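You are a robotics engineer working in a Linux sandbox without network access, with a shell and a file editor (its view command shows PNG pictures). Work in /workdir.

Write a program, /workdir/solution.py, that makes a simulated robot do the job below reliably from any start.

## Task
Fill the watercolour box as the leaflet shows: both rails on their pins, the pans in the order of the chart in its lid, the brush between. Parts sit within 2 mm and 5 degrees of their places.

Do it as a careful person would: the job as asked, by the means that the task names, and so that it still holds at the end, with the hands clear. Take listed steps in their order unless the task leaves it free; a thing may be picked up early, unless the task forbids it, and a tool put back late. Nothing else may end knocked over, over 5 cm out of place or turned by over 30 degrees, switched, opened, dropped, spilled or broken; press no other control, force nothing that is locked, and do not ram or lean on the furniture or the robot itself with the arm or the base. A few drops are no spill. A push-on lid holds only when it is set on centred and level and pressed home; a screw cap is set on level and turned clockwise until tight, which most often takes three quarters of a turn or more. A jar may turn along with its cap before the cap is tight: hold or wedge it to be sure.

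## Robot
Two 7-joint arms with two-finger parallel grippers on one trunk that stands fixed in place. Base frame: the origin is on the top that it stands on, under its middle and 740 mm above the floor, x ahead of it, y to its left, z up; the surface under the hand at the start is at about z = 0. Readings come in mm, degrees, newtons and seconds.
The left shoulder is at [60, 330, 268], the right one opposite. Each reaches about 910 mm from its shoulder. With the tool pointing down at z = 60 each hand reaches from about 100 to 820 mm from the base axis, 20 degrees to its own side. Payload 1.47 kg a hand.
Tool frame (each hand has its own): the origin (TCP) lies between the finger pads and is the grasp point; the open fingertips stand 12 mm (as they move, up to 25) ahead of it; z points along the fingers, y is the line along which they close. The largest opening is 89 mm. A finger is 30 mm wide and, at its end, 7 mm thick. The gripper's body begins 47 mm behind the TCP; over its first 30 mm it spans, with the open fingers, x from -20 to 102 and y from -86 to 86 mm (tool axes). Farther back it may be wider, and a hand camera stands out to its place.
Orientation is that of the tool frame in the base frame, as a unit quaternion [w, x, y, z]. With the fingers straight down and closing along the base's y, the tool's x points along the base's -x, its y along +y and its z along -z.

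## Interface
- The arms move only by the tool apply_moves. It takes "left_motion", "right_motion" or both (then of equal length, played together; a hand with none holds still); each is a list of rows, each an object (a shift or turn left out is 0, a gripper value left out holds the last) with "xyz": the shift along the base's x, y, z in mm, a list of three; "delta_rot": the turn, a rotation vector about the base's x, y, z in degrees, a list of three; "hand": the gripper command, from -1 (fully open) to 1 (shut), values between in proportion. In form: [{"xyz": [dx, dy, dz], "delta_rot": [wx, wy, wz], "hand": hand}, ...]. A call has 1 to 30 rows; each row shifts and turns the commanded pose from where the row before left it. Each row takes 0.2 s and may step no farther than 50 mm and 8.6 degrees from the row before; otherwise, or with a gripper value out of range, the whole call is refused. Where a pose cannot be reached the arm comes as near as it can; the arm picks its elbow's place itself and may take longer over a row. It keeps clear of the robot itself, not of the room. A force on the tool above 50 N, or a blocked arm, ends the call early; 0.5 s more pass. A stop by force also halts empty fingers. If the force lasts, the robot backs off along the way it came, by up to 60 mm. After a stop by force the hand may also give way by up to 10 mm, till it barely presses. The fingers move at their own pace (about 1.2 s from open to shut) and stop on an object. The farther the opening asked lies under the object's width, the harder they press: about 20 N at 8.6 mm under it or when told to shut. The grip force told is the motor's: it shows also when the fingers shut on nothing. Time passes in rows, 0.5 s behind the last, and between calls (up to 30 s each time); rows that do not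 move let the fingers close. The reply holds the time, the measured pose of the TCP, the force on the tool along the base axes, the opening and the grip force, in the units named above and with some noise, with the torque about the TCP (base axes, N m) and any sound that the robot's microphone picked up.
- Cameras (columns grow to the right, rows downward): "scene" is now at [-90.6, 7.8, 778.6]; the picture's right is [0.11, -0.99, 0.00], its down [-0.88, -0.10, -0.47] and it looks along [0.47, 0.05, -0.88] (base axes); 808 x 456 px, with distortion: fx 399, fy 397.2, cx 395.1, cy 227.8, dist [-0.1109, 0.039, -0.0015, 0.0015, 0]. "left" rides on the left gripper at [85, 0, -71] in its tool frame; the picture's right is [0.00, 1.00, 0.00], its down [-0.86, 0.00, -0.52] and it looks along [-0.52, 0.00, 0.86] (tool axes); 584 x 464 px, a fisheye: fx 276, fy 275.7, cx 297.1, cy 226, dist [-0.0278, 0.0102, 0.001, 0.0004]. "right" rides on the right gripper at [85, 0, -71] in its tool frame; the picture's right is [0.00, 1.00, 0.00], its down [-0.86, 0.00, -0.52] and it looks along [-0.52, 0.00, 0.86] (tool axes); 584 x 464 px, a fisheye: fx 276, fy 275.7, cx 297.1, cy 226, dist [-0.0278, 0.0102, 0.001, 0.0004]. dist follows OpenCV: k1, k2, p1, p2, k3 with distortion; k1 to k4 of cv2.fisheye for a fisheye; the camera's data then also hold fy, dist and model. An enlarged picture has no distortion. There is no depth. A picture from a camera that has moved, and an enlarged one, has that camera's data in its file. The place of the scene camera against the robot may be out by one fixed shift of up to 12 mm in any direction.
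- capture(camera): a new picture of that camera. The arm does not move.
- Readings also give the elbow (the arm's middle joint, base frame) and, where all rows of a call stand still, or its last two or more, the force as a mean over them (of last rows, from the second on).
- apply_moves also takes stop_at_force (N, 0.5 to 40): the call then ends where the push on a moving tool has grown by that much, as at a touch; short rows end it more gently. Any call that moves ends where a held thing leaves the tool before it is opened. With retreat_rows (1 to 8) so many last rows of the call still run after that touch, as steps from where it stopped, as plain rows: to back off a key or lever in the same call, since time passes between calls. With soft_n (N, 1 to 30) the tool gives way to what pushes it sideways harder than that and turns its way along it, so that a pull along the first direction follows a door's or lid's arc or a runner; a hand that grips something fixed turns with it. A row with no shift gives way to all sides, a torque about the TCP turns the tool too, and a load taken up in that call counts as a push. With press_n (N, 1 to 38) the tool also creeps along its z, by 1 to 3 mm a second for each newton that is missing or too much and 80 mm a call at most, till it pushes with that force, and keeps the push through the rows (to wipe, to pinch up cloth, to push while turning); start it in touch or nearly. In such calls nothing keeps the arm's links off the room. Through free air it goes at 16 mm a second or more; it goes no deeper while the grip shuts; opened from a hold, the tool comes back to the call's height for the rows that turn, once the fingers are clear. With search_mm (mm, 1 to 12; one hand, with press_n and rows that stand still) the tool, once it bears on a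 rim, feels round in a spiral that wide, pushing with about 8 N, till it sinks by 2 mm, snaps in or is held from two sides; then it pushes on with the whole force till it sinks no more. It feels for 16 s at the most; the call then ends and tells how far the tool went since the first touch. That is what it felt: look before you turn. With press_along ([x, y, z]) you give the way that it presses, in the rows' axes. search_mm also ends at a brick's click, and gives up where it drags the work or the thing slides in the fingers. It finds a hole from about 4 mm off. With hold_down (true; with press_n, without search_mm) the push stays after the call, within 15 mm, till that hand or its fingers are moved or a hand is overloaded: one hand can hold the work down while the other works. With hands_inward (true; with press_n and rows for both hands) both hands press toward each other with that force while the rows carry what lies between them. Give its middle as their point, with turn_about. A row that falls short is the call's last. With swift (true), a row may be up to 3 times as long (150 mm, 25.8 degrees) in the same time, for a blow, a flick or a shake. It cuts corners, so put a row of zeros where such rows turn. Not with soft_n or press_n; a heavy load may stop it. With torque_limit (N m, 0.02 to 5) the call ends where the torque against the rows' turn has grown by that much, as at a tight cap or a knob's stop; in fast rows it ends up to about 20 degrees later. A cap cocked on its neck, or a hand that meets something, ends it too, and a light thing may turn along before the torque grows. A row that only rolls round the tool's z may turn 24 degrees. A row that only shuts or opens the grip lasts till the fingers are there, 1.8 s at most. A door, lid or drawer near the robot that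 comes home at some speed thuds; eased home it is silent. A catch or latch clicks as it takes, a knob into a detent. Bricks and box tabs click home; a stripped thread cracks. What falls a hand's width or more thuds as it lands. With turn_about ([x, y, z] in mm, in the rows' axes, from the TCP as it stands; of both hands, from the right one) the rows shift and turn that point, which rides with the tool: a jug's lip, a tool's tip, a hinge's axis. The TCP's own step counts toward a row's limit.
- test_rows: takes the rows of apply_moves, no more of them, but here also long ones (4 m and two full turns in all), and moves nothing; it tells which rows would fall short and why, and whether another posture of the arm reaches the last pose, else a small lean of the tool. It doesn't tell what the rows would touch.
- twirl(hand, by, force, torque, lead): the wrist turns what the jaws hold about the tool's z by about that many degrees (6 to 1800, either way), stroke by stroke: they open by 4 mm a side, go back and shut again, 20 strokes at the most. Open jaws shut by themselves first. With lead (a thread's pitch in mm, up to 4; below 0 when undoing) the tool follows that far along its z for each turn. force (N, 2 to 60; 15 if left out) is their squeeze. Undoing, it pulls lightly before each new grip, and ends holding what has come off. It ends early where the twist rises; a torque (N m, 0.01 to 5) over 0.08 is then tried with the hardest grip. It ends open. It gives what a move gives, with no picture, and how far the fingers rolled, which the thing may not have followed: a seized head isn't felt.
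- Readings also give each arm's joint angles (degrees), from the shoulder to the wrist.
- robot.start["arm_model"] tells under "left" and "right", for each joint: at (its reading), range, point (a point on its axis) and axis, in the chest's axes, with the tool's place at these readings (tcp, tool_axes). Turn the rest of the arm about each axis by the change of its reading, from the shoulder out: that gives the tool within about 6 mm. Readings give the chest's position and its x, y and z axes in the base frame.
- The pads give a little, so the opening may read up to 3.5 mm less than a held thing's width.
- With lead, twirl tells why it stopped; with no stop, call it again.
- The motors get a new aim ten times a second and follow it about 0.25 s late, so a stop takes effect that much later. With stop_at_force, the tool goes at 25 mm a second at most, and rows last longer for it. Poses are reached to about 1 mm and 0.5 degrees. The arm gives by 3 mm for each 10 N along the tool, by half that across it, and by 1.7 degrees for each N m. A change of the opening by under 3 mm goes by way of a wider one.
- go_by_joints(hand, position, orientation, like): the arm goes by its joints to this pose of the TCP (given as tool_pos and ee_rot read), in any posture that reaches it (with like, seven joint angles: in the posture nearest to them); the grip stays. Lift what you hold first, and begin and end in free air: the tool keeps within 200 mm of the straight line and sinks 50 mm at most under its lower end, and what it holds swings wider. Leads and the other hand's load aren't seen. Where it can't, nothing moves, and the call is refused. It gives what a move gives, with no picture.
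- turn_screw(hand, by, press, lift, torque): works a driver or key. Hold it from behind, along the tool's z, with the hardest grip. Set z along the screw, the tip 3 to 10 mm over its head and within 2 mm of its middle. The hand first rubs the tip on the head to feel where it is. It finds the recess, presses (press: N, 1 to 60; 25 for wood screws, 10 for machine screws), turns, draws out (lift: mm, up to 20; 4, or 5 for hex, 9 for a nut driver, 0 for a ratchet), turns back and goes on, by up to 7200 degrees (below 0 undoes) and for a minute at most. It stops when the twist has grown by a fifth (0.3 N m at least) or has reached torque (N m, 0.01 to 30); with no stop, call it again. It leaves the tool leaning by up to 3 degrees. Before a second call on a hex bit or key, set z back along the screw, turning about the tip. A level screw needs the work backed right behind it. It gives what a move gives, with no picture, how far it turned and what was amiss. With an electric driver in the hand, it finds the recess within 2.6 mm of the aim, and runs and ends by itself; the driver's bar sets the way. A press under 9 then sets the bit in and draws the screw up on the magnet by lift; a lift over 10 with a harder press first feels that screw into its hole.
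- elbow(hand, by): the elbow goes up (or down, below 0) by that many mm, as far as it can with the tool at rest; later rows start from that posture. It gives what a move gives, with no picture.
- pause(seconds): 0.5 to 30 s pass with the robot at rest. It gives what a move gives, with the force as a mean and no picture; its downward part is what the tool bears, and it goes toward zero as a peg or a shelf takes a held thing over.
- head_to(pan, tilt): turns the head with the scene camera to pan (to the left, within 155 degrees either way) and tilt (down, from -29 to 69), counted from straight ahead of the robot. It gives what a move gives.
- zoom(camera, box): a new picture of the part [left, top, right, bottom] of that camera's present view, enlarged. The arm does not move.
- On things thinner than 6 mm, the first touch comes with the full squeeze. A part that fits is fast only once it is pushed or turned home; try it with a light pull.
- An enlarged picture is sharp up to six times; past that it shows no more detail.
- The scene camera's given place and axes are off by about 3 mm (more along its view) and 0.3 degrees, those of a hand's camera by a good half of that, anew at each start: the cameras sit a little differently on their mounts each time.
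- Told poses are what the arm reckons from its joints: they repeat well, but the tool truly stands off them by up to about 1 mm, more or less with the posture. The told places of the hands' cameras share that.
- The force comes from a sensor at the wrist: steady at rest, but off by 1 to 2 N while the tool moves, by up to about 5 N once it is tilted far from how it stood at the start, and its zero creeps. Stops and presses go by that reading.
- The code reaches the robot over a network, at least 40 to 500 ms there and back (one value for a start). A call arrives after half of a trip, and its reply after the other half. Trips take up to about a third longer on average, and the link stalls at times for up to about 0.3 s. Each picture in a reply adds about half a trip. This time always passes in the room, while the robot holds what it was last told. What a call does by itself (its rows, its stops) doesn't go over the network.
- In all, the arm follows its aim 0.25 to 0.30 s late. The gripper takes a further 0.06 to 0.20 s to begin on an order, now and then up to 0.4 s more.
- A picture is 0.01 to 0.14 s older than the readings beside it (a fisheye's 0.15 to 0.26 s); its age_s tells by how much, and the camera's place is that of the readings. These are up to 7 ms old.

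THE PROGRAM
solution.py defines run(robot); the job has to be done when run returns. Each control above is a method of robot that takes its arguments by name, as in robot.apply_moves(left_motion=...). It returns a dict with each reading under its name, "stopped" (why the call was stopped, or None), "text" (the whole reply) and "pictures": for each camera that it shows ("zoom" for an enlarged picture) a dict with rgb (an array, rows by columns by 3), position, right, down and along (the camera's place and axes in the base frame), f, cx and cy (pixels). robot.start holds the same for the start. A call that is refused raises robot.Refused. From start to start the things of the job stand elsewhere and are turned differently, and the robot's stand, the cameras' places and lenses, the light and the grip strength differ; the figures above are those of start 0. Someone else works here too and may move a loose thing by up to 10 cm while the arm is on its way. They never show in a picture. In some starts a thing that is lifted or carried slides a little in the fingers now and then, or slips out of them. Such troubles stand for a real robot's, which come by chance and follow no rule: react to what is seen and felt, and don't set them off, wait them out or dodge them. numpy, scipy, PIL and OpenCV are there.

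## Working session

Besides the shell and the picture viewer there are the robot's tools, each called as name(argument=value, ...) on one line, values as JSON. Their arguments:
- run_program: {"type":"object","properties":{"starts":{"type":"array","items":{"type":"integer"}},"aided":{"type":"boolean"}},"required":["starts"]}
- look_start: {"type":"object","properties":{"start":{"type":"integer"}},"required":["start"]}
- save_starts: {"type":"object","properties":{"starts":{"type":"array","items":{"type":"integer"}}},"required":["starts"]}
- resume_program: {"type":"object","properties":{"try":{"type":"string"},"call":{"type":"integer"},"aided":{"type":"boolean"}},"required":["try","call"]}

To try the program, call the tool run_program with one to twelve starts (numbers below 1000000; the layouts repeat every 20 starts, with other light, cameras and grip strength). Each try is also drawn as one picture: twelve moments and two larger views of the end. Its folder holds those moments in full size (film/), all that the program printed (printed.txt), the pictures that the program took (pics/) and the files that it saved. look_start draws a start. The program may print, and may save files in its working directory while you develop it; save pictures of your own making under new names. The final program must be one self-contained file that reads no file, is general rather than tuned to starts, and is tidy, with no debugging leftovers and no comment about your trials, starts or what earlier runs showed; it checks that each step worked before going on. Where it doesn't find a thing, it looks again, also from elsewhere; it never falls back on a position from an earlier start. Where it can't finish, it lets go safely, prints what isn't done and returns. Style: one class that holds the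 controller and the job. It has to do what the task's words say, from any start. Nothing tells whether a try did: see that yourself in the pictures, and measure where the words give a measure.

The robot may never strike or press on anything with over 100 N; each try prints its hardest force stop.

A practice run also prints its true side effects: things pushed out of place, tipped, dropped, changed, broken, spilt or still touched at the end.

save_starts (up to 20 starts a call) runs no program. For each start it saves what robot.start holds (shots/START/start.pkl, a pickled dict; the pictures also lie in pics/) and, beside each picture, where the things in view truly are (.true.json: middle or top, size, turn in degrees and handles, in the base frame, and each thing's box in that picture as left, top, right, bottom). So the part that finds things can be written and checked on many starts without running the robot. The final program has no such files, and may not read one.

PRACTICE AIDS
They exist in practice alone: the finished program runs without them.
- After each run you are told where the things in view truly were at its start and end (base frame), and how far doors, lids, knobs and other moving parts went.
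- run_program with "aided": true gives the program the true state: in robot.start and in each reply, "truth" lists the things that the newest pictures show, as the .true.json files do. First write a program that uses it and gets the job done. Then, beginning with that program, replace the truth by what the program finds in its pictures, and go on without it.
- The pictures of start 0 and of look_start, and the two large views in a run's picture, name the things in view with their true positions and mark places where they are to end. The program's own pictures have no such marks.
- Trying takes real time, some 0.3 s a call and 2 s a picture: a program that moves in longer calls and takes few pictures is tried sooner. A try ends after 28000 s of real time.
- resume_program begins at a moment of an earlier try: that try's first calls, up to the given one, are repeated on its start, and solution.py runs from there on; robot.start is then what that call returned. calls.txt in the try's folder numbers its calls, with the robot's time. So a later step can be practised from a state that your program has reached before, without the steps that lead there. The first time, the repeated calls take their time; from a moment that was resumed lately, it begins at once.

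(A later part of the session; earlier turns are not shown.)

```bash
cd /workdir; cat src/c_vision.py src/d_motion.py
```

```text
    # ---------------------------------------------------------------- measuring in pictures

    @staticmethod
    def view_of(picture, place):
        """A picture without distortion, with its camera's pose and the channels for edges."""
        rgb = picture["rgb"].astype(np.float32)
        pixels = rgb[::4, ::4].reshape(-1, 3)
        pale = pixels[(np.ptp(pixels, axis=1) < 0.3 * pixels.max(1)) & (pixels.max(1) > 70)]
        grey = np.median(pale, 0) if len(pale) > 200 else np.full(3, 128, np.float32)
        smooth = cv2.GaussianBlur(rgb * grey.mean() / grey, (0, 0), 0.6)
        return SimpleNamespace(
            T=place, f=picture["f"], centre=np.array([picture["cx"], picture["cy"]]), blocks=[],
            rgb=rgb, grey=grey, white=smooth.min(2) - 0.5 * np.ptp(smooth, axis=2),
            red=smooth[..., 0] - smooth[..., 1:].max(2))

    @staticmethod
    def sample(view, image, points):
        """The values of a view's image at points of the room, and whether they lie in it."""
        q = apply(inv(view.T), points.reshape(len(points), -1, 3))
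        u = (q[..., :2] / np.maximum(q[..., 2:], 1e-3) * view.f + view.centre).astype(np.float32)
        inside = ((u > 1) & (u < np.array(image.shape[1::-1]) - 2)).all(-1)
        values = cv2.remap(image, u[..., 0], u[..., 1], cv2.INTER_LINEAR, borderMode=cv2.BORDER_REPLICATE)
        shape = points.shape[:-1]
        return values.reshape(shape + image.shape[2:]), inside.reshape(shape)

    @staticmethod
    def hidden(view, points):
        """Which points lie behind one of the view's blocks."""
        behind = np.zeros(len(points), bool)
        for T, low, high in view.blocks:
            eye = apply(inv(T), view.T[:3, 3])
            rays = apply(inv(T), points) - eye + 1e-9
            a, b = (np.array(low) - eye) / rays, (np.array(high) - eye) / rays
            near, far = np.minimum(a, b).max(1), np.maximum(a, b).min(1)
            behind |= (near < far) & (near < 1) & (far > 0)
        return behind

    @staticmethod
    def facing(kind, eye):
        """The pieces of a kind's edges that face an eye, given in the part's frame."""
        rays, faces = unit(eye - kind.edges[:, :3]), kind.edges[:, 9:12]
        shown = (np.sum(rays * faces, 1) > 0.06) | ~faces.any(1)
        return kind.edges[shown | (kind.edges[:, 13] * np.sum(rays * kind.edges[:, 6:9], 1) > 0.06)]

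    def search(self, view, kind, plane, span, turn, count):
        """The best matches of a kind's edges within span and turn of a pose, in its plane."""
        cell, step = kind.grid
        pieces = kind.edges[np.abs(kind.edges[:, 2] - kind.level) < 6]
        middles = pieces[:, :3] + pieces[:, 6:9] * (pieces[:, 12:13] - kind.bleed * cell)
        spots = np.vstack([middles + s * pieces[:, 3:6] for s in (-0.67, 0, 0.67)])
        sides = np.tile(pieces[:, 6:9], (3, 1))
        size = int(norm(spots[:, :2], axis=1).max() / cell) + 2
        nx, ny = (np.array(span) / cell).astype(int)
        x, y = np.meshgrid(np.arange(-nx - size, nx + size + 1), np.arange(-ny - size, ny + size + 1))
        grid = apply(plane, np.stack([x * cell, y * cell, np.full(x.shape, kind.level)], -1))
        pixel = norm(plane[:3, 3] - view.T[:3, 3]) / view.f
        soft = cv2.GaussianBlur(getattr(view, kind.channel), (0, 0), 0.4 * cell / pixel)
        image, inside = self.sample(view, soft, grid)
        slope = np.dstack(np.gradient(cv2.GaussianBlur(image, (0, 0), 0.7))[::-1])
        slope *= inside[..., None] / (norm(slope, axis=2, keepdims=True) + 8)
        yaws = np.arange(-turn, turn + 0.1, step)
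        scores = []
        for yaw in yaws:
            at = np.round(apply(pose(yaw=yaw), spots)[:, :2] / cell).astype(int) + size
            stencil = np.zeros((2 * size + 1, 2 * size + 1, 2), np.float32)
            np.add.at(stencil, (at[:, 1], at[:, 0]), apply(pose(yaw=yaw), sides)[:, :2] / len(at))
            scores.append(cv2.matchTemplate(slope, stencil, cv2.TM_CCORR))
        best, which = np.max(scores, 0), np.argmax(scores, 0)
        j, i = np.nonzero(best == maximum_filter(best, 9))
        return [plane @ pose(((i[k] - nx) * cell, (j[k] - ny) * cell, 0), yaws[which[j[k], i[k]]])
                for k in np.argsort(-best[j, i])[:count]]

    def search_fallen(self, views, spot, known):
        """The best matches of a pan that lies anyhow near a spot, away from the middles of known ones.

        Each view is flattened onto one level plane, whose points are taken as complex numbers.
        A direction is squared, so that it does not matter which side of an edge is brighter.
        """
        reach, size, middle = 36, 26, np.r_[spot[:2, 3], 18]
        x, y = np.meshgrid(*[np.arange(-reach - size, reach + size + 1)] * 2)
        shifts = np.array(list(product(range(-22, 23), range(-22, 23), range(-12, 19, 2))))
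        for at in known:
            shifts = shifts[norm(middle + shifts - at, axis=1) > 11]
        sights = []
        for view in views:
            image, inside = self.sample(view, cv2.GaussianBlur(view.white, (0, 0), 2), middle + np.dstack([x, y, 0 * x]))
            slope = np.tensordot((1j, 1), np.gradient(image), 1)
            lines = gaussian_filter(inside * slope ** 2 / (np.abs(slope) ** 2 + 9), 0.8)
            eye = view.T[:3, 3] - middle
            onto = np.array([1, 1j, -(eye[0] + 1j * eye[1]) / eye[2]])
            cells = np.clip(np.round([shifts @ onto.imag, shifts @ onto.real]) + reach, 0, 2 * reach).astype(int)
            sights.append((view, np.dstack([lines.real, lines.imag]).astype(np.float32), onto, tuple(cells)))
        found = []
        for k, spin in product(range(180), range(0, 180, 15)):
            T = pose(middle, 137.5 * k, np.degrees(np.arccos(1 - k / 89.5))) @ pose(-6.5 * EZ, spin)
            score = np.where(lowest(FALLEN, T) + shifts[:, 2] > -4, 0.0, -np.inf)
            for view, lines, onto, cells in sights:
                pieces = self.facing(FALLEN, apply(inv(T), view.T[:3, 3]))
                at, half = np.round((apply(T, pieces[:, :3]) - middle) @ onto), pieces[:, 3:6] @ T[:3, :3].T @ onto
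                stencil = np.zeros((2 * size + 1, 2 * size + 1), np.complex64)
                np.add.at(stencil, (at.imag.astype(int) + size, at.real.astype(int) + size),
                          -half ** 2 / (np.abs(half) + 1e-6))
                score += cv2.matchTemplate(lines, np.dstack([stencil.real, stencil.imag]), cv2.TM_CCORR)[cells]
            found.append((score.max(), pose(shifts[score.argmax()]) @ T))
        return [T @ flip for _, T in sorted(found, key=lambda pair: -pair[0])[:40]
                for flip in (pose(), pose(13 * EZ, roll=180))]

    def measure(self, view, kind, T, reach):
        """For each visible piece of edge, where the picture has it, as an offset across it."""
        eye, turn = view.T[:3, 3], T[:3, :3].T
        pieces = self.facing(kind, apply(inv(T), eye))
        points, half = apply(T, pieces[:, :3]), pieces[:, 3:6] @ turn
        normals = unit(np.cross(half, points - eye))
        side = np.sum(normals * (pieces[:, 6:9] @ turn), 1) + 2 * pieces[:, 13]
        normals *= np.sign(side)[:, None]
        pixel = np.median(norm(points - eye, axis=1)) / view.f
        points += normals * (pieces[:, 12:13] - kind.bleed * max(0, pixel - 0.25))
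        reach, blur = max(reach, 1.5 * pixel), max(0.12, 0.6 * pixel)
        step = max(blur / 2, reach / 25)
        across = np.arange(-int((reach + 3 * blur) / step) - 2, int((reach + 3 * blur) / step) + 3) * step
        values, inside = self.sample(view, getattr(view, kind.channel), points[:, None, None]
                                     + np.linspace(-0.85, 0.85, 7)[:, None, None] * half[:, None, None]
                                     + across[:, None] * normals[:, None, None])
        visible = ((np.abs(side) > 0.1) & inside.all((1, 2))
                   & ~self.hidden(view, points - half) & ~self.hidden(view, points + half))
        slope = gaussian_filter1d(values.mean(1), max(blur / step, 0.8), order=1, mode="nearest")
        slope = np.where(pieces[:, 13:], np.abs(slope), slope) * 2.5 * np.hypot(blur, pixel) / step
        middle = slope[:, 1:-1]
        peaks = (middle >= slope[:, :-2]) & (middle > slope[:, 2:]) & (np.abs(across[1:-1]) <= reach)
        i = np.where(peaks, middle * (1 - 0.5 * (across[1:-1] / reach) ** 2), -1e9).argmax(1) + 1
        a, b, c = (slope[np.arange(len(i)), i + k] for k in (-1, 0, 1))
        strength = np.where(peaks.any(1) & (b > 5), b, 0)
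        offset = np.where(strength > 0, across[i] + step / 2 * (a - c) / np.minimum(a - 2 * b + c, -1e-9), 0)
        return np.c_[points, normals, offset, strength, np.full(len(i), pixel)][visible]

    def fit(self, views, kind, guess, spread, reach):
        """The pose near a guess that lays a kind's edges on those of the pictures.

        spread tells how far each shift and turn may stray. share is the part of the visible
        edges that was met, count their number, merit the product of both, and contrast their
        usual step in brightness.
        """
        T, prior = guess, np.diag(1 / np.array(spread, float) ** 2)
        for reach in np.geomspace(reach, 0.4, 4):
            rows = np.vstack([self.measure(view, kind, T, reach) for view in views])
            if len(rows) < 8:
                return SimpleNamespace(T=guess, share=0.0, count=0, merit=0.0, contrast=0.0)
            points, normals = apply(inv(T), rows[:, :3]), rows[:, 3:6] @ T[:3, :3]
            offset, strength, pixel = rows[:, 6:].T
            J = np.hstack([normals, np.radians(np.cross(points, normals))])
            noise = np.hypot(0.12, 0.5 * pixel)
            change, strayed = np.zeros(6), between(guess, T)
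            for scale in np.geomspace(max(reach, 2 * noise.mean()), max(reach / 4, noise.mean()), 6):
                weight = np.minimum(strength / 15, 1) / noise ** 2 / (1 + ((offset - J @ change) / scale) ** 2) ** 2
                change = np.linalg.solve(J.T @ (J * weight[:, None]) + prior,
                                         J.T @ (weight * offset) - prior @ strayed)
            T = T @ twist(change)
        met = (strength > 0) & (np.abs(offset - J @ change) < 2 * noise)
        return SimpleNamespace(T=T, share=met.mean(), count=int(met.sum()), merit=met.sum() * met.mean(),
                               contrast=np.percentile(strength * met, 25))

    def reconcile(self, views, kind, T, spread):
        """A fit made anew after shifting each view a little toward it, as the arm's places are not exact."""
        shifts = [(T - self.fit([view], kind, T, (0.4, 0.4, 0.4, 0.01, 0.01, 0.01), 1).T)[:3, 3] for view in views]
        return self.fit([altered(view, T=pose(shift) @ view.T) for view, shift in zip(views, shifts)],
                        kind, T, spread, 1)

    def colour(self, view, T):
        """The colour of a patch at a pose, against the table's grey."""
        x, y = np.meshgrid(np.linspace(-5, 5, 7), np.linspace(-10, 10, 11))
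        patch, _ = self.sample(view, view.rgb, apply(T, np.stack([x, y, 0 * x], -1)))
        return np.median(patch, (0, 1)) / view.grey

    # ---------------------------------------------------------------- moving the arms

    def note(self, reply):
        """Keeps the readings of a reply."""
        for hand in self.hands:
            hand.T = pose(reply[hand.name + "_tool_pos"])
            hand.T[:3, :3] = Rotation.from_quat(np.roll(reply[hand.name + "_ee_rot"], -1)).as_matrix()
            hand.opening = reply[hand.name + "_opening"]
            hand.turn = hand.side * reply[hand.name + "_joint angles"][6]
        return reply

    @staticmethod
    def polar(hand, T):
        """The wrist's distance and bearing from the shoulder; the tool's height, turn, lean and roll."""
        x, y = apply(T, WRIST)[:2] - hand.shoulder
        bearing = np.degrees(np.arctan2(y, x))
        yaw, lean, roll = Rotation.from_matrix((T @ DOWN)[:3, :3]).as_euler("ZYX", degrees=True)
        return np.array([np.hypot(x, y), bearing, T[2, 3], wrap(yaw - bearing + 180), lean, roll])

    def arc(self, hand, start, goal, count, turn=None):
        """So many poses from start to goal, round the shoulder and within the last joint's range."""
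        a, b = self.polar(hand, start), self.polar(hand, goal)
        if turn is not None:
            a[3] = turn + wrap(a[3] - turn)
        poses = []
        for radius, bearing, z, turn, lean, roll in np.linspace(a, b, count + 1):
            T = pose(z * EZ, turn + bearing - 180, lean, roll) @ DOWN
            T[:2, 3] = hand.shoulder + apply(pose(yaw=bearing), radius * EX)[:2] - apply(T, WRIST)[:2]
            poses.append(T)
        return poses

    @staticmethod
    def rows(poses):
        return [{"xyz": list(B[:3, 3] - A[:3, 3]),
                 "delta_rot": list(Rotation.from_matrix(B[:3, :3] @ A[:3, :3].T).as_rotvec(degrees=True))}
                for A, B in zip(poses, poses[1:])]

    def move(self, hand, goal, step=45, guard=None):
        """Moves a hand to a pose, at most step a row.

        Returns the force on the tool at rest there, or None if it grew by guard on the way.
        """
        hand.parked = False
        coarse = self.rows(self.arc(hand, hand.aim, goal, 10, hand.turn))
        count = int(10 * max(max(norm(row["xyz"]) / step, norm(row["delta_rot"]) / 8) for row in coarse)) + 1
        rows = self.rows(self.arc(hand, hand.aim, goal, count, hand.turn)) + [{"xyz": [0, 0, 0]}] * 2
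        options = {"stop_at_force": guard} if guard else {}
        for end in range((len(rows) - 1) % 30 + 1, len(rows) + 1, 30):
            options[hand.name + "_motion"] = rows[max(0, end - 30):end]
            reply = self.note(self.robot.apply_moves(**options))
            hand.aim, stopped = hand.T, reply["stopped"]
            self.check_hold(hand, stopped)
            if stopped and guard:
                return None
            if stopped:
                raise RuntimeError(stopped)
        if np.abs(between(goal, hand.T)).max() > 6:
            raise RuntimeError(f"the {hand.name} arm fell short")
        hand.aim = goal
        return np.array(reply[hand.name + "_mean force"])

    def check_hold(self, hand, stopped=None):
        """Keeps track of a hand's load, and makes sure that it is still between the fingers."""
        if hand.load:
            self.focus = hand.T @ hand.load.grasp
            if "left the tool" in (stopped or "") or not -4 < hand.opening - hand.load.width < 2:
                width, hand.load = hand.load.width, None
                self.grip(hand, max(hand.opening, width) + 3)
                raise RuntimeError("the part is not in the fingers")

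    def rise(self, hand):
        """Takes a hand up to travelling height, first backward if it leans."""
        if hand.aim[2, 3] < 90 and hand.aim[2, 2] > -0.98:
            self.move(hand, hand.aim @ pose(-30 * EZ), step=15)
        if hand.aim[2, 3] < TRAVEL - 1:
            self.move(hand, raised(hand.aim, TRAVEL - hand.aim[2, 3]))

    def descend(self, hand, goal, heights):
        """Comes down to a pose by stages, trimming away what the arm stays off its aim.

        It ends where something bears on the tool, and returns the height that is left.
        """
        trim, rest = NONE, None
        for height in heights:
            stage = goal @ pose(-height * EZ)
            force = self.move(hand, pose(trim) @ stage, guard=8)
            rest = force if rest is None else rest
            if force is None or norm(force - rest) > 2.5:
                break
            trim = trim + 0.3 * (stage - hand.T)[:3, 3]
        return -between(goal, hand.T)[2]

    def grip(self, hand, opening):
        if abs(hand.opening - opening) > 1.5:
            self.note(self.robot.apply_moves(**{hand.name + "_motion": [{"hand": max(-1, 1 - opening / 44.5)}]}))

    def park(self):
        """Takes the arms out of the head camera's view, with their elbows up."""
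        for hand in self.hands:
            if not hand.parked:
                self.rise(hand)
                self.move(hand, hand.park)
                _, bearing, _, turn, _, _ = self.polar(hand, hand.park)
                self.note(self.robot.go_by_joints(
                    hand=hand.name, position=list(hand.park[:3, 3]),
                    orientation=list(np.roll(Rotation.from_matrix(hand.park[:3, :3]).as_quat(), 1)),
                    like=[-hand.side * bearing, -8, 0, 117, 0, 71, hand.side * turn]))
                hand.parked = True

    def reaches(self, hand, route):
        """Whether the arm, from where it is, can follow a route of poses."""
        poses = [hand.aim]
        for goal in route:
            poses += self.arc(hand, poses[-1], goal, 30 // len(route))[1:]
        return "every row is in reach" in self.robot.test_rows(**{hand.name + "_motion": self.rows(poses)})["text"]

    def strain(self, hand, poses, points):
        """The cost of how near poses bring an arm to its limits and the other arm, and points to the leaflet."""
        radius, _, _, turn, _, _ = np.transpose([self.polar(hand, T) for T in poses])
        if radius.min() < 180 or radius.max() > 715 or np.abs(turn).max() > 168:
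            return np.inf
        other_arm = min(norm(T[:2, 3] - hand.shoulder * (1, -1)) for T in poses)
        return (np.abs(radius - 440).max() / 15 + max(0, 210 - radius.min())
                + max(0, np.abs(turn).max() - 130) / 2 + max(0, 230 - other_arm)
                + 40 * np.exp(-gap(np.vstack([apply(T, points) for T in poses]), [LEAFLET]) / 12))
```

```bash
cd /workdir; cat src/e_find.py
```

```text
    # ---------------------------------------------------------------- taking pictures

    def zoom(self, camera, box):
        """An enlarged picture of a box of pixels, and the pose of its camera as told."""
        height, width = self.robot.start["pictures"][camera]["rgb"].shape[:2]
        box = np.clip(np.round(box), (0, 0, 40, 40), (width - 40, height - 40, width, height)).astype(int)
        picture = self.robot.zoom(camera=camera, box=box.tolist())["pictures"]["zoom"]
        told = pose(picture["position"])
        told[:3, :3] = Rotation.from_matrix(np.transpose([picture[k] for k in ("right", "down", "along")])).as_matrix()
        return picture, told

    def overlook(self):
        """The head camera's view of the table, with the level pose and the span that it covers."""
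        lens = self.head
        q = (corners(*TABLE) - lens["position"]) @ np.transpose([lens[k] for k in ("right", "down", "along")])
        matrix = np.array([[lens["f"], 0, lens["cx"]], [0, lens["fy"], lens["cy"]], [0, 0, 1]])
        u = cv2.projectPoints(q, NONE, NONE, matrix, np.array(lens["dist"]))[0][:, 0]
        picture, told = self.zoom("scene", np.r_[u.min(0), u.max(0)])
        view = self.view_of(picture, pose(self.shift) @ told)
        view.plane, view.span = TABLE[0], TABLE[2][:2]
        return view

    def look(self, hand, points):
        """A hand camera's view of points of the room, with the fingers and the seated pans as blocks."""
        q = apply(inv(hand.T @ hand.mount), points)
        q = np.clip(q[:, :2] / np.maximum(q[:, 2:], 1), -0.9, (0.9, 0.55))
        q = np.array([q.min(0), q.max(0)])
        lens = hand.lens
        angle = np.arctan(norm(q, axis=1, keepdims=True))
        u = unit(q) * angle * (1 + lens["dist"][0] * angle ** 2) * lens["f"] + (lens["cx"], lens["cy"])
        picture, told = self.zoom(hand.name, u.ravel())
        tool = hand.T.copy()
        tool[:3, :3] = told[:3, :3] @ MOUNT[:3, :3].T
        view = self.view_of(picture, tool @ hand.mount)
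        view.tool, half, tip = tool, hand.opening / 2, fingertip(hand.opening)
        view.blocks = [(tool, (-20, -90, -80), (30, 90, -47))] + self.seated(PAN)
        for side in (pose(), pose(yaw=180)):
            view.blocks += [(tool @ side, (-16.5, half, -20), (16.5, half + 7.5, tip)),
                            (tool @ side, (-16.5, half, -20), (16.5, half + 13, tip - 12)),
                            (tool @ side, (-16.5, half, -60), (16.5, half + 40, tip - 35))]
        return view

    def lookouts(self):
        """The hands' views of the table from above, for what the head does not see."""
        for hand in self.hands:
            for x, y in ((330, 230), (330, 20), (170, 60)):
                self.move(hand, pose((x, hand.side * y, 260), -90) @ DOWN)
                below = pose(apply(hand.T, (-90, 0, 260)))
                view = self.look(hand, corners(below, (-300, -300, 0), (300, 300, 0)))
                view.plane, view.span = below, (230, 230)
                yield view
            self.park()

    def study(self, kind, spot):
        """Three close views of a part's surroundings, from above and two sides; none if out of reach."""
        scale, options = 1 if kind is PAN else 1.6, []
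        for hand, yaw in product(self.hands, range(0, 360, 30)):
            route = [pose((*spot[:2, 3], 0), yaw) @ pose(85 * EX + scale * np.array(at)) @ DOWN
                     for at in ((-15, 0, TRAVEL), (-15, 0, 90), (-90, 70, 90), (-90, -70, 90))]
            options.append((self.strain(hand, route, self.outline(40)), hand, route))
        for cost, hand, route in sorted(options, key=lambda option: option[0])[:6]:
            if cost < 100 and self.reaches(hand, route):
                self.grip(hand, 40)
                self.move(hand, route[0])
                views = []
                for T in route[1:]:
                    self.move(hand, T)
                    views.append(self.look(hand, corners(*block(kind, flat(spot, 8), 24 * scale ** 2))))
                if self.over_box(spot):
                    self.move(hand, raised(self.box @ DOWN, 80))
                    self.sight_box(hand)
                self.park()
                return views
        return []

    def seated(self, *kinds):
        """The parts of some kinds that sit in the box, as blocks."""
        return [block(step.kind, self.box @ step.place) for step in STEPS
                if step.name in self.done and any(step.kind is kind for kind in kinds)]

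    @staticmethod
    def carried(hand):
        return [block(hand.load.kind, hand.T @ hand.load.grasp)] if hand.load else []

    def over_box(self, T):
        return gap([flat(T, 10)[:3, 3]], [block(BOX, self.box)]) < 0

    def calibrate(self, hand):
        """Measures where a hand's camera sits: across its view by the fingers, along it by the box."""
        self.grip(hand, 40)
        self.move(hand, raised(self.box @ DOWN, TRAVEL))
        self.move(hand, raised(self.box @ DOWN, 80))
        half, tip = hand.opening / 2, fingertip(hand.opening)
        fingers = SimpleNamespace(channel="white", bleed=0, edges=np.vstack([
            piece for s in (-1, 1) for piece in (
                edge((15.9, s * (half + 7), tip - 18), (15.9, s * (half + 7), tip - 6), s * EY, 2),
                edge((15, s * (half + 2.5), tip - 1), (15, s * (half + 5.5), tip - 1), EZ, 1),
                edge((9, s * half, tip - 0.96), (-9, s * half, tip - 0.96), EZ, 3),
                edge((-14.6, s * half, tip - 8), (-14.6, s * half, tip - 24), -EX, 2.7))]))
        view = self.look(hand, corners(hand.T, (-16, -half - 10, tip - 25), (16, half + 10, tip + 3)))
        seen = self.fit([altered(view, blocks=[])], fingers, view.tool, (2, 2, 3, 0.05, 0.05, 0.15), 4)
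        if seen.share < 0.6:
            raise RuntimeError("the fingers do not show clearly")
        hand.mount = pose(-between(view.tool, seen.T)[:3]) @ MOUNT
        view = self.sight_box(hand)
        seen = self.fit([view], BOX, self.box, (3, 3, 5, 0.1, 0.1, 2), 2.5)
        if seen.share < 0.7:
            raise RuntimeError("the box does not show clearly")
        hand.mount = pose(seen.T[2, 3] * np.array([-0.94, 0, 1])) @ hand.mount
        hand.calibrated = True

    # ---------------------------------------------------------------- finding things

    def find_box(self, view):
        """Takes the box's pose, and at first the chart's colours, from a view of the table that shows them."""
        seen = max((self.fit([view], BOX, T, (5, 5, 10, 0.3, 0.3, 3), 4)
                    for T in self.search(view, BOX, view.plane, view.span, 180, 3)), key=lambda seen: seen.count)
        if seen.share < 0.65 or seen.count < 100:
            return False
        view.T = raised(view.T, -seen.T[2, 3])
        self.box = flat(seen.T)
        if self.chart is None:
            self.chart = np.array([self.colour(view, self.box @ pose(at)) for at in SWATCHES])
        return True

    def survey(self):
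        """Finds the box, with the head or else with the hands. Returns the head's view."""
        self.park()
        view = self.overlook()
        if not any(map(self.find_box, chain([view], self.lookouts()))):
            raise RuntimeError("the box is not in sight")
        self.park()
        view.box = self.box
        self.first = self.first or view
        return view

    def is_brush(self, view, T):
        """Whether the colours along a pose are those of the red handle, the ferrule and the hair."""
        x, y = np.meshgrid(np.r_[-96, 54, 75, -76:40:8], np.arange(-3, 4))
        red = self.sample(view, view.red, apply(T, np.dstack([x, y, 0 * x + 4.5])))[0].max(0)
        handle = np.percentile(red[3:], 20)
        return handle > 20 and max(red[:2]) < 0.5 * handle and red[2] > 0.2 * handle

    def find_loose(self, view, kind):
        """The poses of a kind's level parts that a view shows outside their places, the surest first."""
        if kind is BRUSH:
            return [T for T in self.search(view, kind, raised(view.plane, 12), view.span, 180, 12)
                    if self.is_brush(view, T)]
        taken = [T for T, _, _ in self.seated(kind)]
        if kind is PAN:
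            fits = [self.fit([view], kind, T, (3, 3, 0.3, 0.3, 0.3, 4), 2)
                    for T in self.search(view, kind, view.plane, view.span, 90, 120)]
            fits = sorted((seen for seen in fits if seen.contrast > 40), key=lambda seen: -seen.contrast)
            taken += [self.box @ pose(at) for at in SWATCHES]
        else:
            fits = sorted((self.fit([view], kind, T, (3, 3, 4, 0.3, 0.3, 4), 2)
                           for T in self.search(view, kind, view.plane, view.span, 90, 8)),
                          key=lambda seen: -seen.count)
        poses = []
        for seen in fits:
            if (all(apart(seen.T, T) > kind.spacing for T in taken + poses)
                    and seen.count > 0.85 * len(kind.edges) and gap([seen.T[:3, 3]], [LEAFLET]) > -3):
                poses.append(flat(seen.T))
        return poses

    def unlikeness(self, view, T):
        """How far the paint of a pan is from each colour of the chart."""
        off = self.colour(view, T @ pose(13 * EZ)) - self.chart
        return norm(off - 0.5 * off.mean(1, keepdims=True), axis=1)

    def pan_shown(self, view, step):
        """The swatch that is most like the pan in a step's place, or None if a view shows no pan there."""
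        place = self.box @ step.place
        seen = self.fit([view], PAN, place, (2, 2, 0.3, 0.3, 0.3, 3), 2)
        return self.unlikeness(view, seen.T).argmin() if seen.share > 0.7 and apart(seen.T, place) < 3 else None

    def take_stock(self, view, step):
        """Notes the parts that lie on the table in a view. Returns the poses of all that fit a step."""
        for kind in (RAIL, PAN, BRUSH):
            steps = [other for other in STEPS if other.kind is kind and other.name not in self.done]
            poses = self.find_loose(view, kind)[:len(steps) + 3 * (kind is PAN)] if steps else []
            self.loose += [(kind, T) for T in poses if not self.over_box(T)]
            if kind is step.kind:
                wanted, swatches = poses, [other.swatch for other in steps if kind is PAN]
        if step.kind is not PAN:
            return wanted
        costs = np.reshape([self.unlikeness(view, T) for T in wanted], (-1, 12))[:, swatches]
        return [wanted[i] for i, j in zip(*linear_sum_assignment(np.minimum(costs, 0.5)))
                if swatches[j] == step.swatch and costs[i, j] < 0.4]

    def changes(self, view, earlier):
        """Where the head's view shows something that an earlier one did not, even if the box has moved."""
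        x, y = np.meshgrid(*[np.arange(-span, span, 1.5) for span in view.span])
        grid = apply(view.plane, np.dstack([x, y, 0 * x + 16]))
        now, inside = self.sample(view, view.rgb / view.grey, grid)
        then = earlier.rgb / earlier.grey
        detail, as_table, as_box = (gaussian_filter(np.abs(now - other).max(2), 5) for other in (
            gaussian_filter(now, (8, 8, 0)), self.sample(view, then, grid)[0],
            self.sample(earlier, then, apply(earlier.box @ inv(view.box), grid))[0]))
        news = inside * np.minimum(as_table, as_box)
        return [pose(at) for at in grid[(news == maximum_filter(news, 15)) & (news > 0.12) & (detail > 0.08)]]

    def examine(self, kind, spot, known):
        """The pose of a part that lies anyhow near a spot and is none of the known blocks, or None."""
        views = self.study(kind, spot)
        if not views:
            return None
        middles = [corners(*other).mean(0) for other in known]
        if kind is PAN:
            kind, guesses = FALLEN, self.search_fallen(views, spot, middles)
        else:
            guesses = [T for rough in self.search(views[0], kind, flat(spot, 10), (60, 60), 24, 2)
                       for z, pitch, roll in product((-8, 0, 8), (-6, 0, 6), (-22, 0, 22) if kind is RAIL else (0,))
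                       for T in self.search(views[0], kind, rough @ pose(z * EZ, 0, pitch, roll), (9, 9), 0, 1)]
        spread = (3, 3, 3, 0.01 if kind is BRUSH else 8, 8, 8)
        fits = sorted((self.fit(views, kind, T, spread, 2.5) for T in guesses), key=lambda seen: -seen.merit)
        poses = [seen.T for seen in fits if lowest(kind, seen.T) > -2
                 and all(norm(corners(*block(kind, seen.T)).mean(0) - at) > 6 for at in middles)]
        fits = sorted((self.reconcile(views, kind, T, spread) for T in poses[:10]), key=lambda seen: -seen.merit)
        return next((seen.T for seen in fits if seen.share > 0.68 and seen.count > 0.7 * len(kind.edges)), None)

    def find_stray(self, step, view, wanted):
        """Looks closely wherever a part that went astray may lie. Returns its pose, or None."""
        known = self.seated(step.kind)
        if step.kind is PAN:
            known += [block(PAN, T) for kind, T in self.loose if kind is PAN and not any(T is W for W in wanted)]
            spots = wanted + self.changes(view, self.before or view) + [
                T for T in self.changes(view, self.first) if not self.over_box(T)]
            spots.sort(key=lambda T: apart(T, self.focus))
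        else:
            spots = sorted(wanted, key=lambda T: apart(T, self.focus))
            spots.insert(sum(apart(T, self.focus) < 100 for T in spots), self.focus)
        spots = [T for k, T in enumerate(spots) if all(apart(T, other) > 15 for other in spots[:k])]
        return next((T for T in (self.examine(step.kind, spot, known) for spot in spots[:5]) if T is not None), None)

    def locate(self, step, view, wary):
        """The kind and the poses of what could be taken up for a step."""
        self.loose = []
        wanted = self.take_stock(view, step)
        parts = [T for T in wanted if not self.over_box(T)]
        if wary or not parts or len(parts) < len(wanted):
            stray = self.find_stray(step, view, wanted)
            if stray is not None and step.kind is not PAN:
                return step.kind, [stray]
            if stray is not None and not any(np.abs(between(T, stray)[:3]).max() < 3 and stray[2, 2] > 0.99
                                             for T in parts):
                return FALLEN, [stray]
        else:
            self.before = view
        others = ([T for T in self.take_stock(other, step) if not self.over_box(T)] for other in self.lookouts())
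        parts = next(filter(None, chain([parts], others)), None)
        self.park()
        if not parts:
            raise RuntimeError(f"{step.name} is not in sight")
        return step.kind, parts

    def match(self, view, kind, guess, span, turn=12):
        """The pose of a thing that lies within span and turn of a guess, and is tilted like it."""
        starts = [guess] + ([] if kind is FALLEN else self.search(view, kind, guess, (span, span), turn, 3))
        seen = max((self.fit([view], kind, T, (3, 3, 1, 0.2, 0.2, 3), 2.5) for T in starts),
                   key=lambda seen: seen.count)
        if seen.share < 0.55 or seen.count < 18:
            raise RuntimeError("a thing is no longer where it was seen")
        return guess @ twist(between(guess, seen.T) * (1, 1, 1, 0, 0, 1))

    def sight_box(self, hand):
        """Measures the box from above it. Returns the view."""
        view = self.look(hand, corners(self.box, (-105, -75, 4), (105, 130, 4)))
        cover = view.blocks + self.carried(hand)
        try:
            box = flat(self.match(altered(view, blocks=cover + self.seated(RAIL)), BOX, self.box, 22))
        except RuntimeError:
            box = flat(self.match(altered(view, blocks=cover), BOX, self.box, 120, 45))
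        if apart(box, self.box) < 18:
            self.shift = self.shift + (box - self.box)[:3, 3]
        self.box = box
        return view

    def sight_pocket(self, hand, step):
        """Measures a pan's pocket, as its rail has play on the pins. Returns its pose and the view."""
        place, rail = self.box @ step.place, STEPS[step.row].place
        view = self.look(hand, np.vstack([corners(place, (-30, -24, 5), (18, 24, 5)), corners(*self.carried(hand)[0])]))
        seen = self.fit([altered(view, blocks=view.blocks + self.carried(hand))],
                        RAIL, self.box @ rail, (1.5, 1.5, 0.2, 0.2, 0.2, 0.5), 2)
        place = seen.T @ inv(rail) @ step.place
        return flat(place, place[2, 3]) if seen.share > 0.55 else None, view
```

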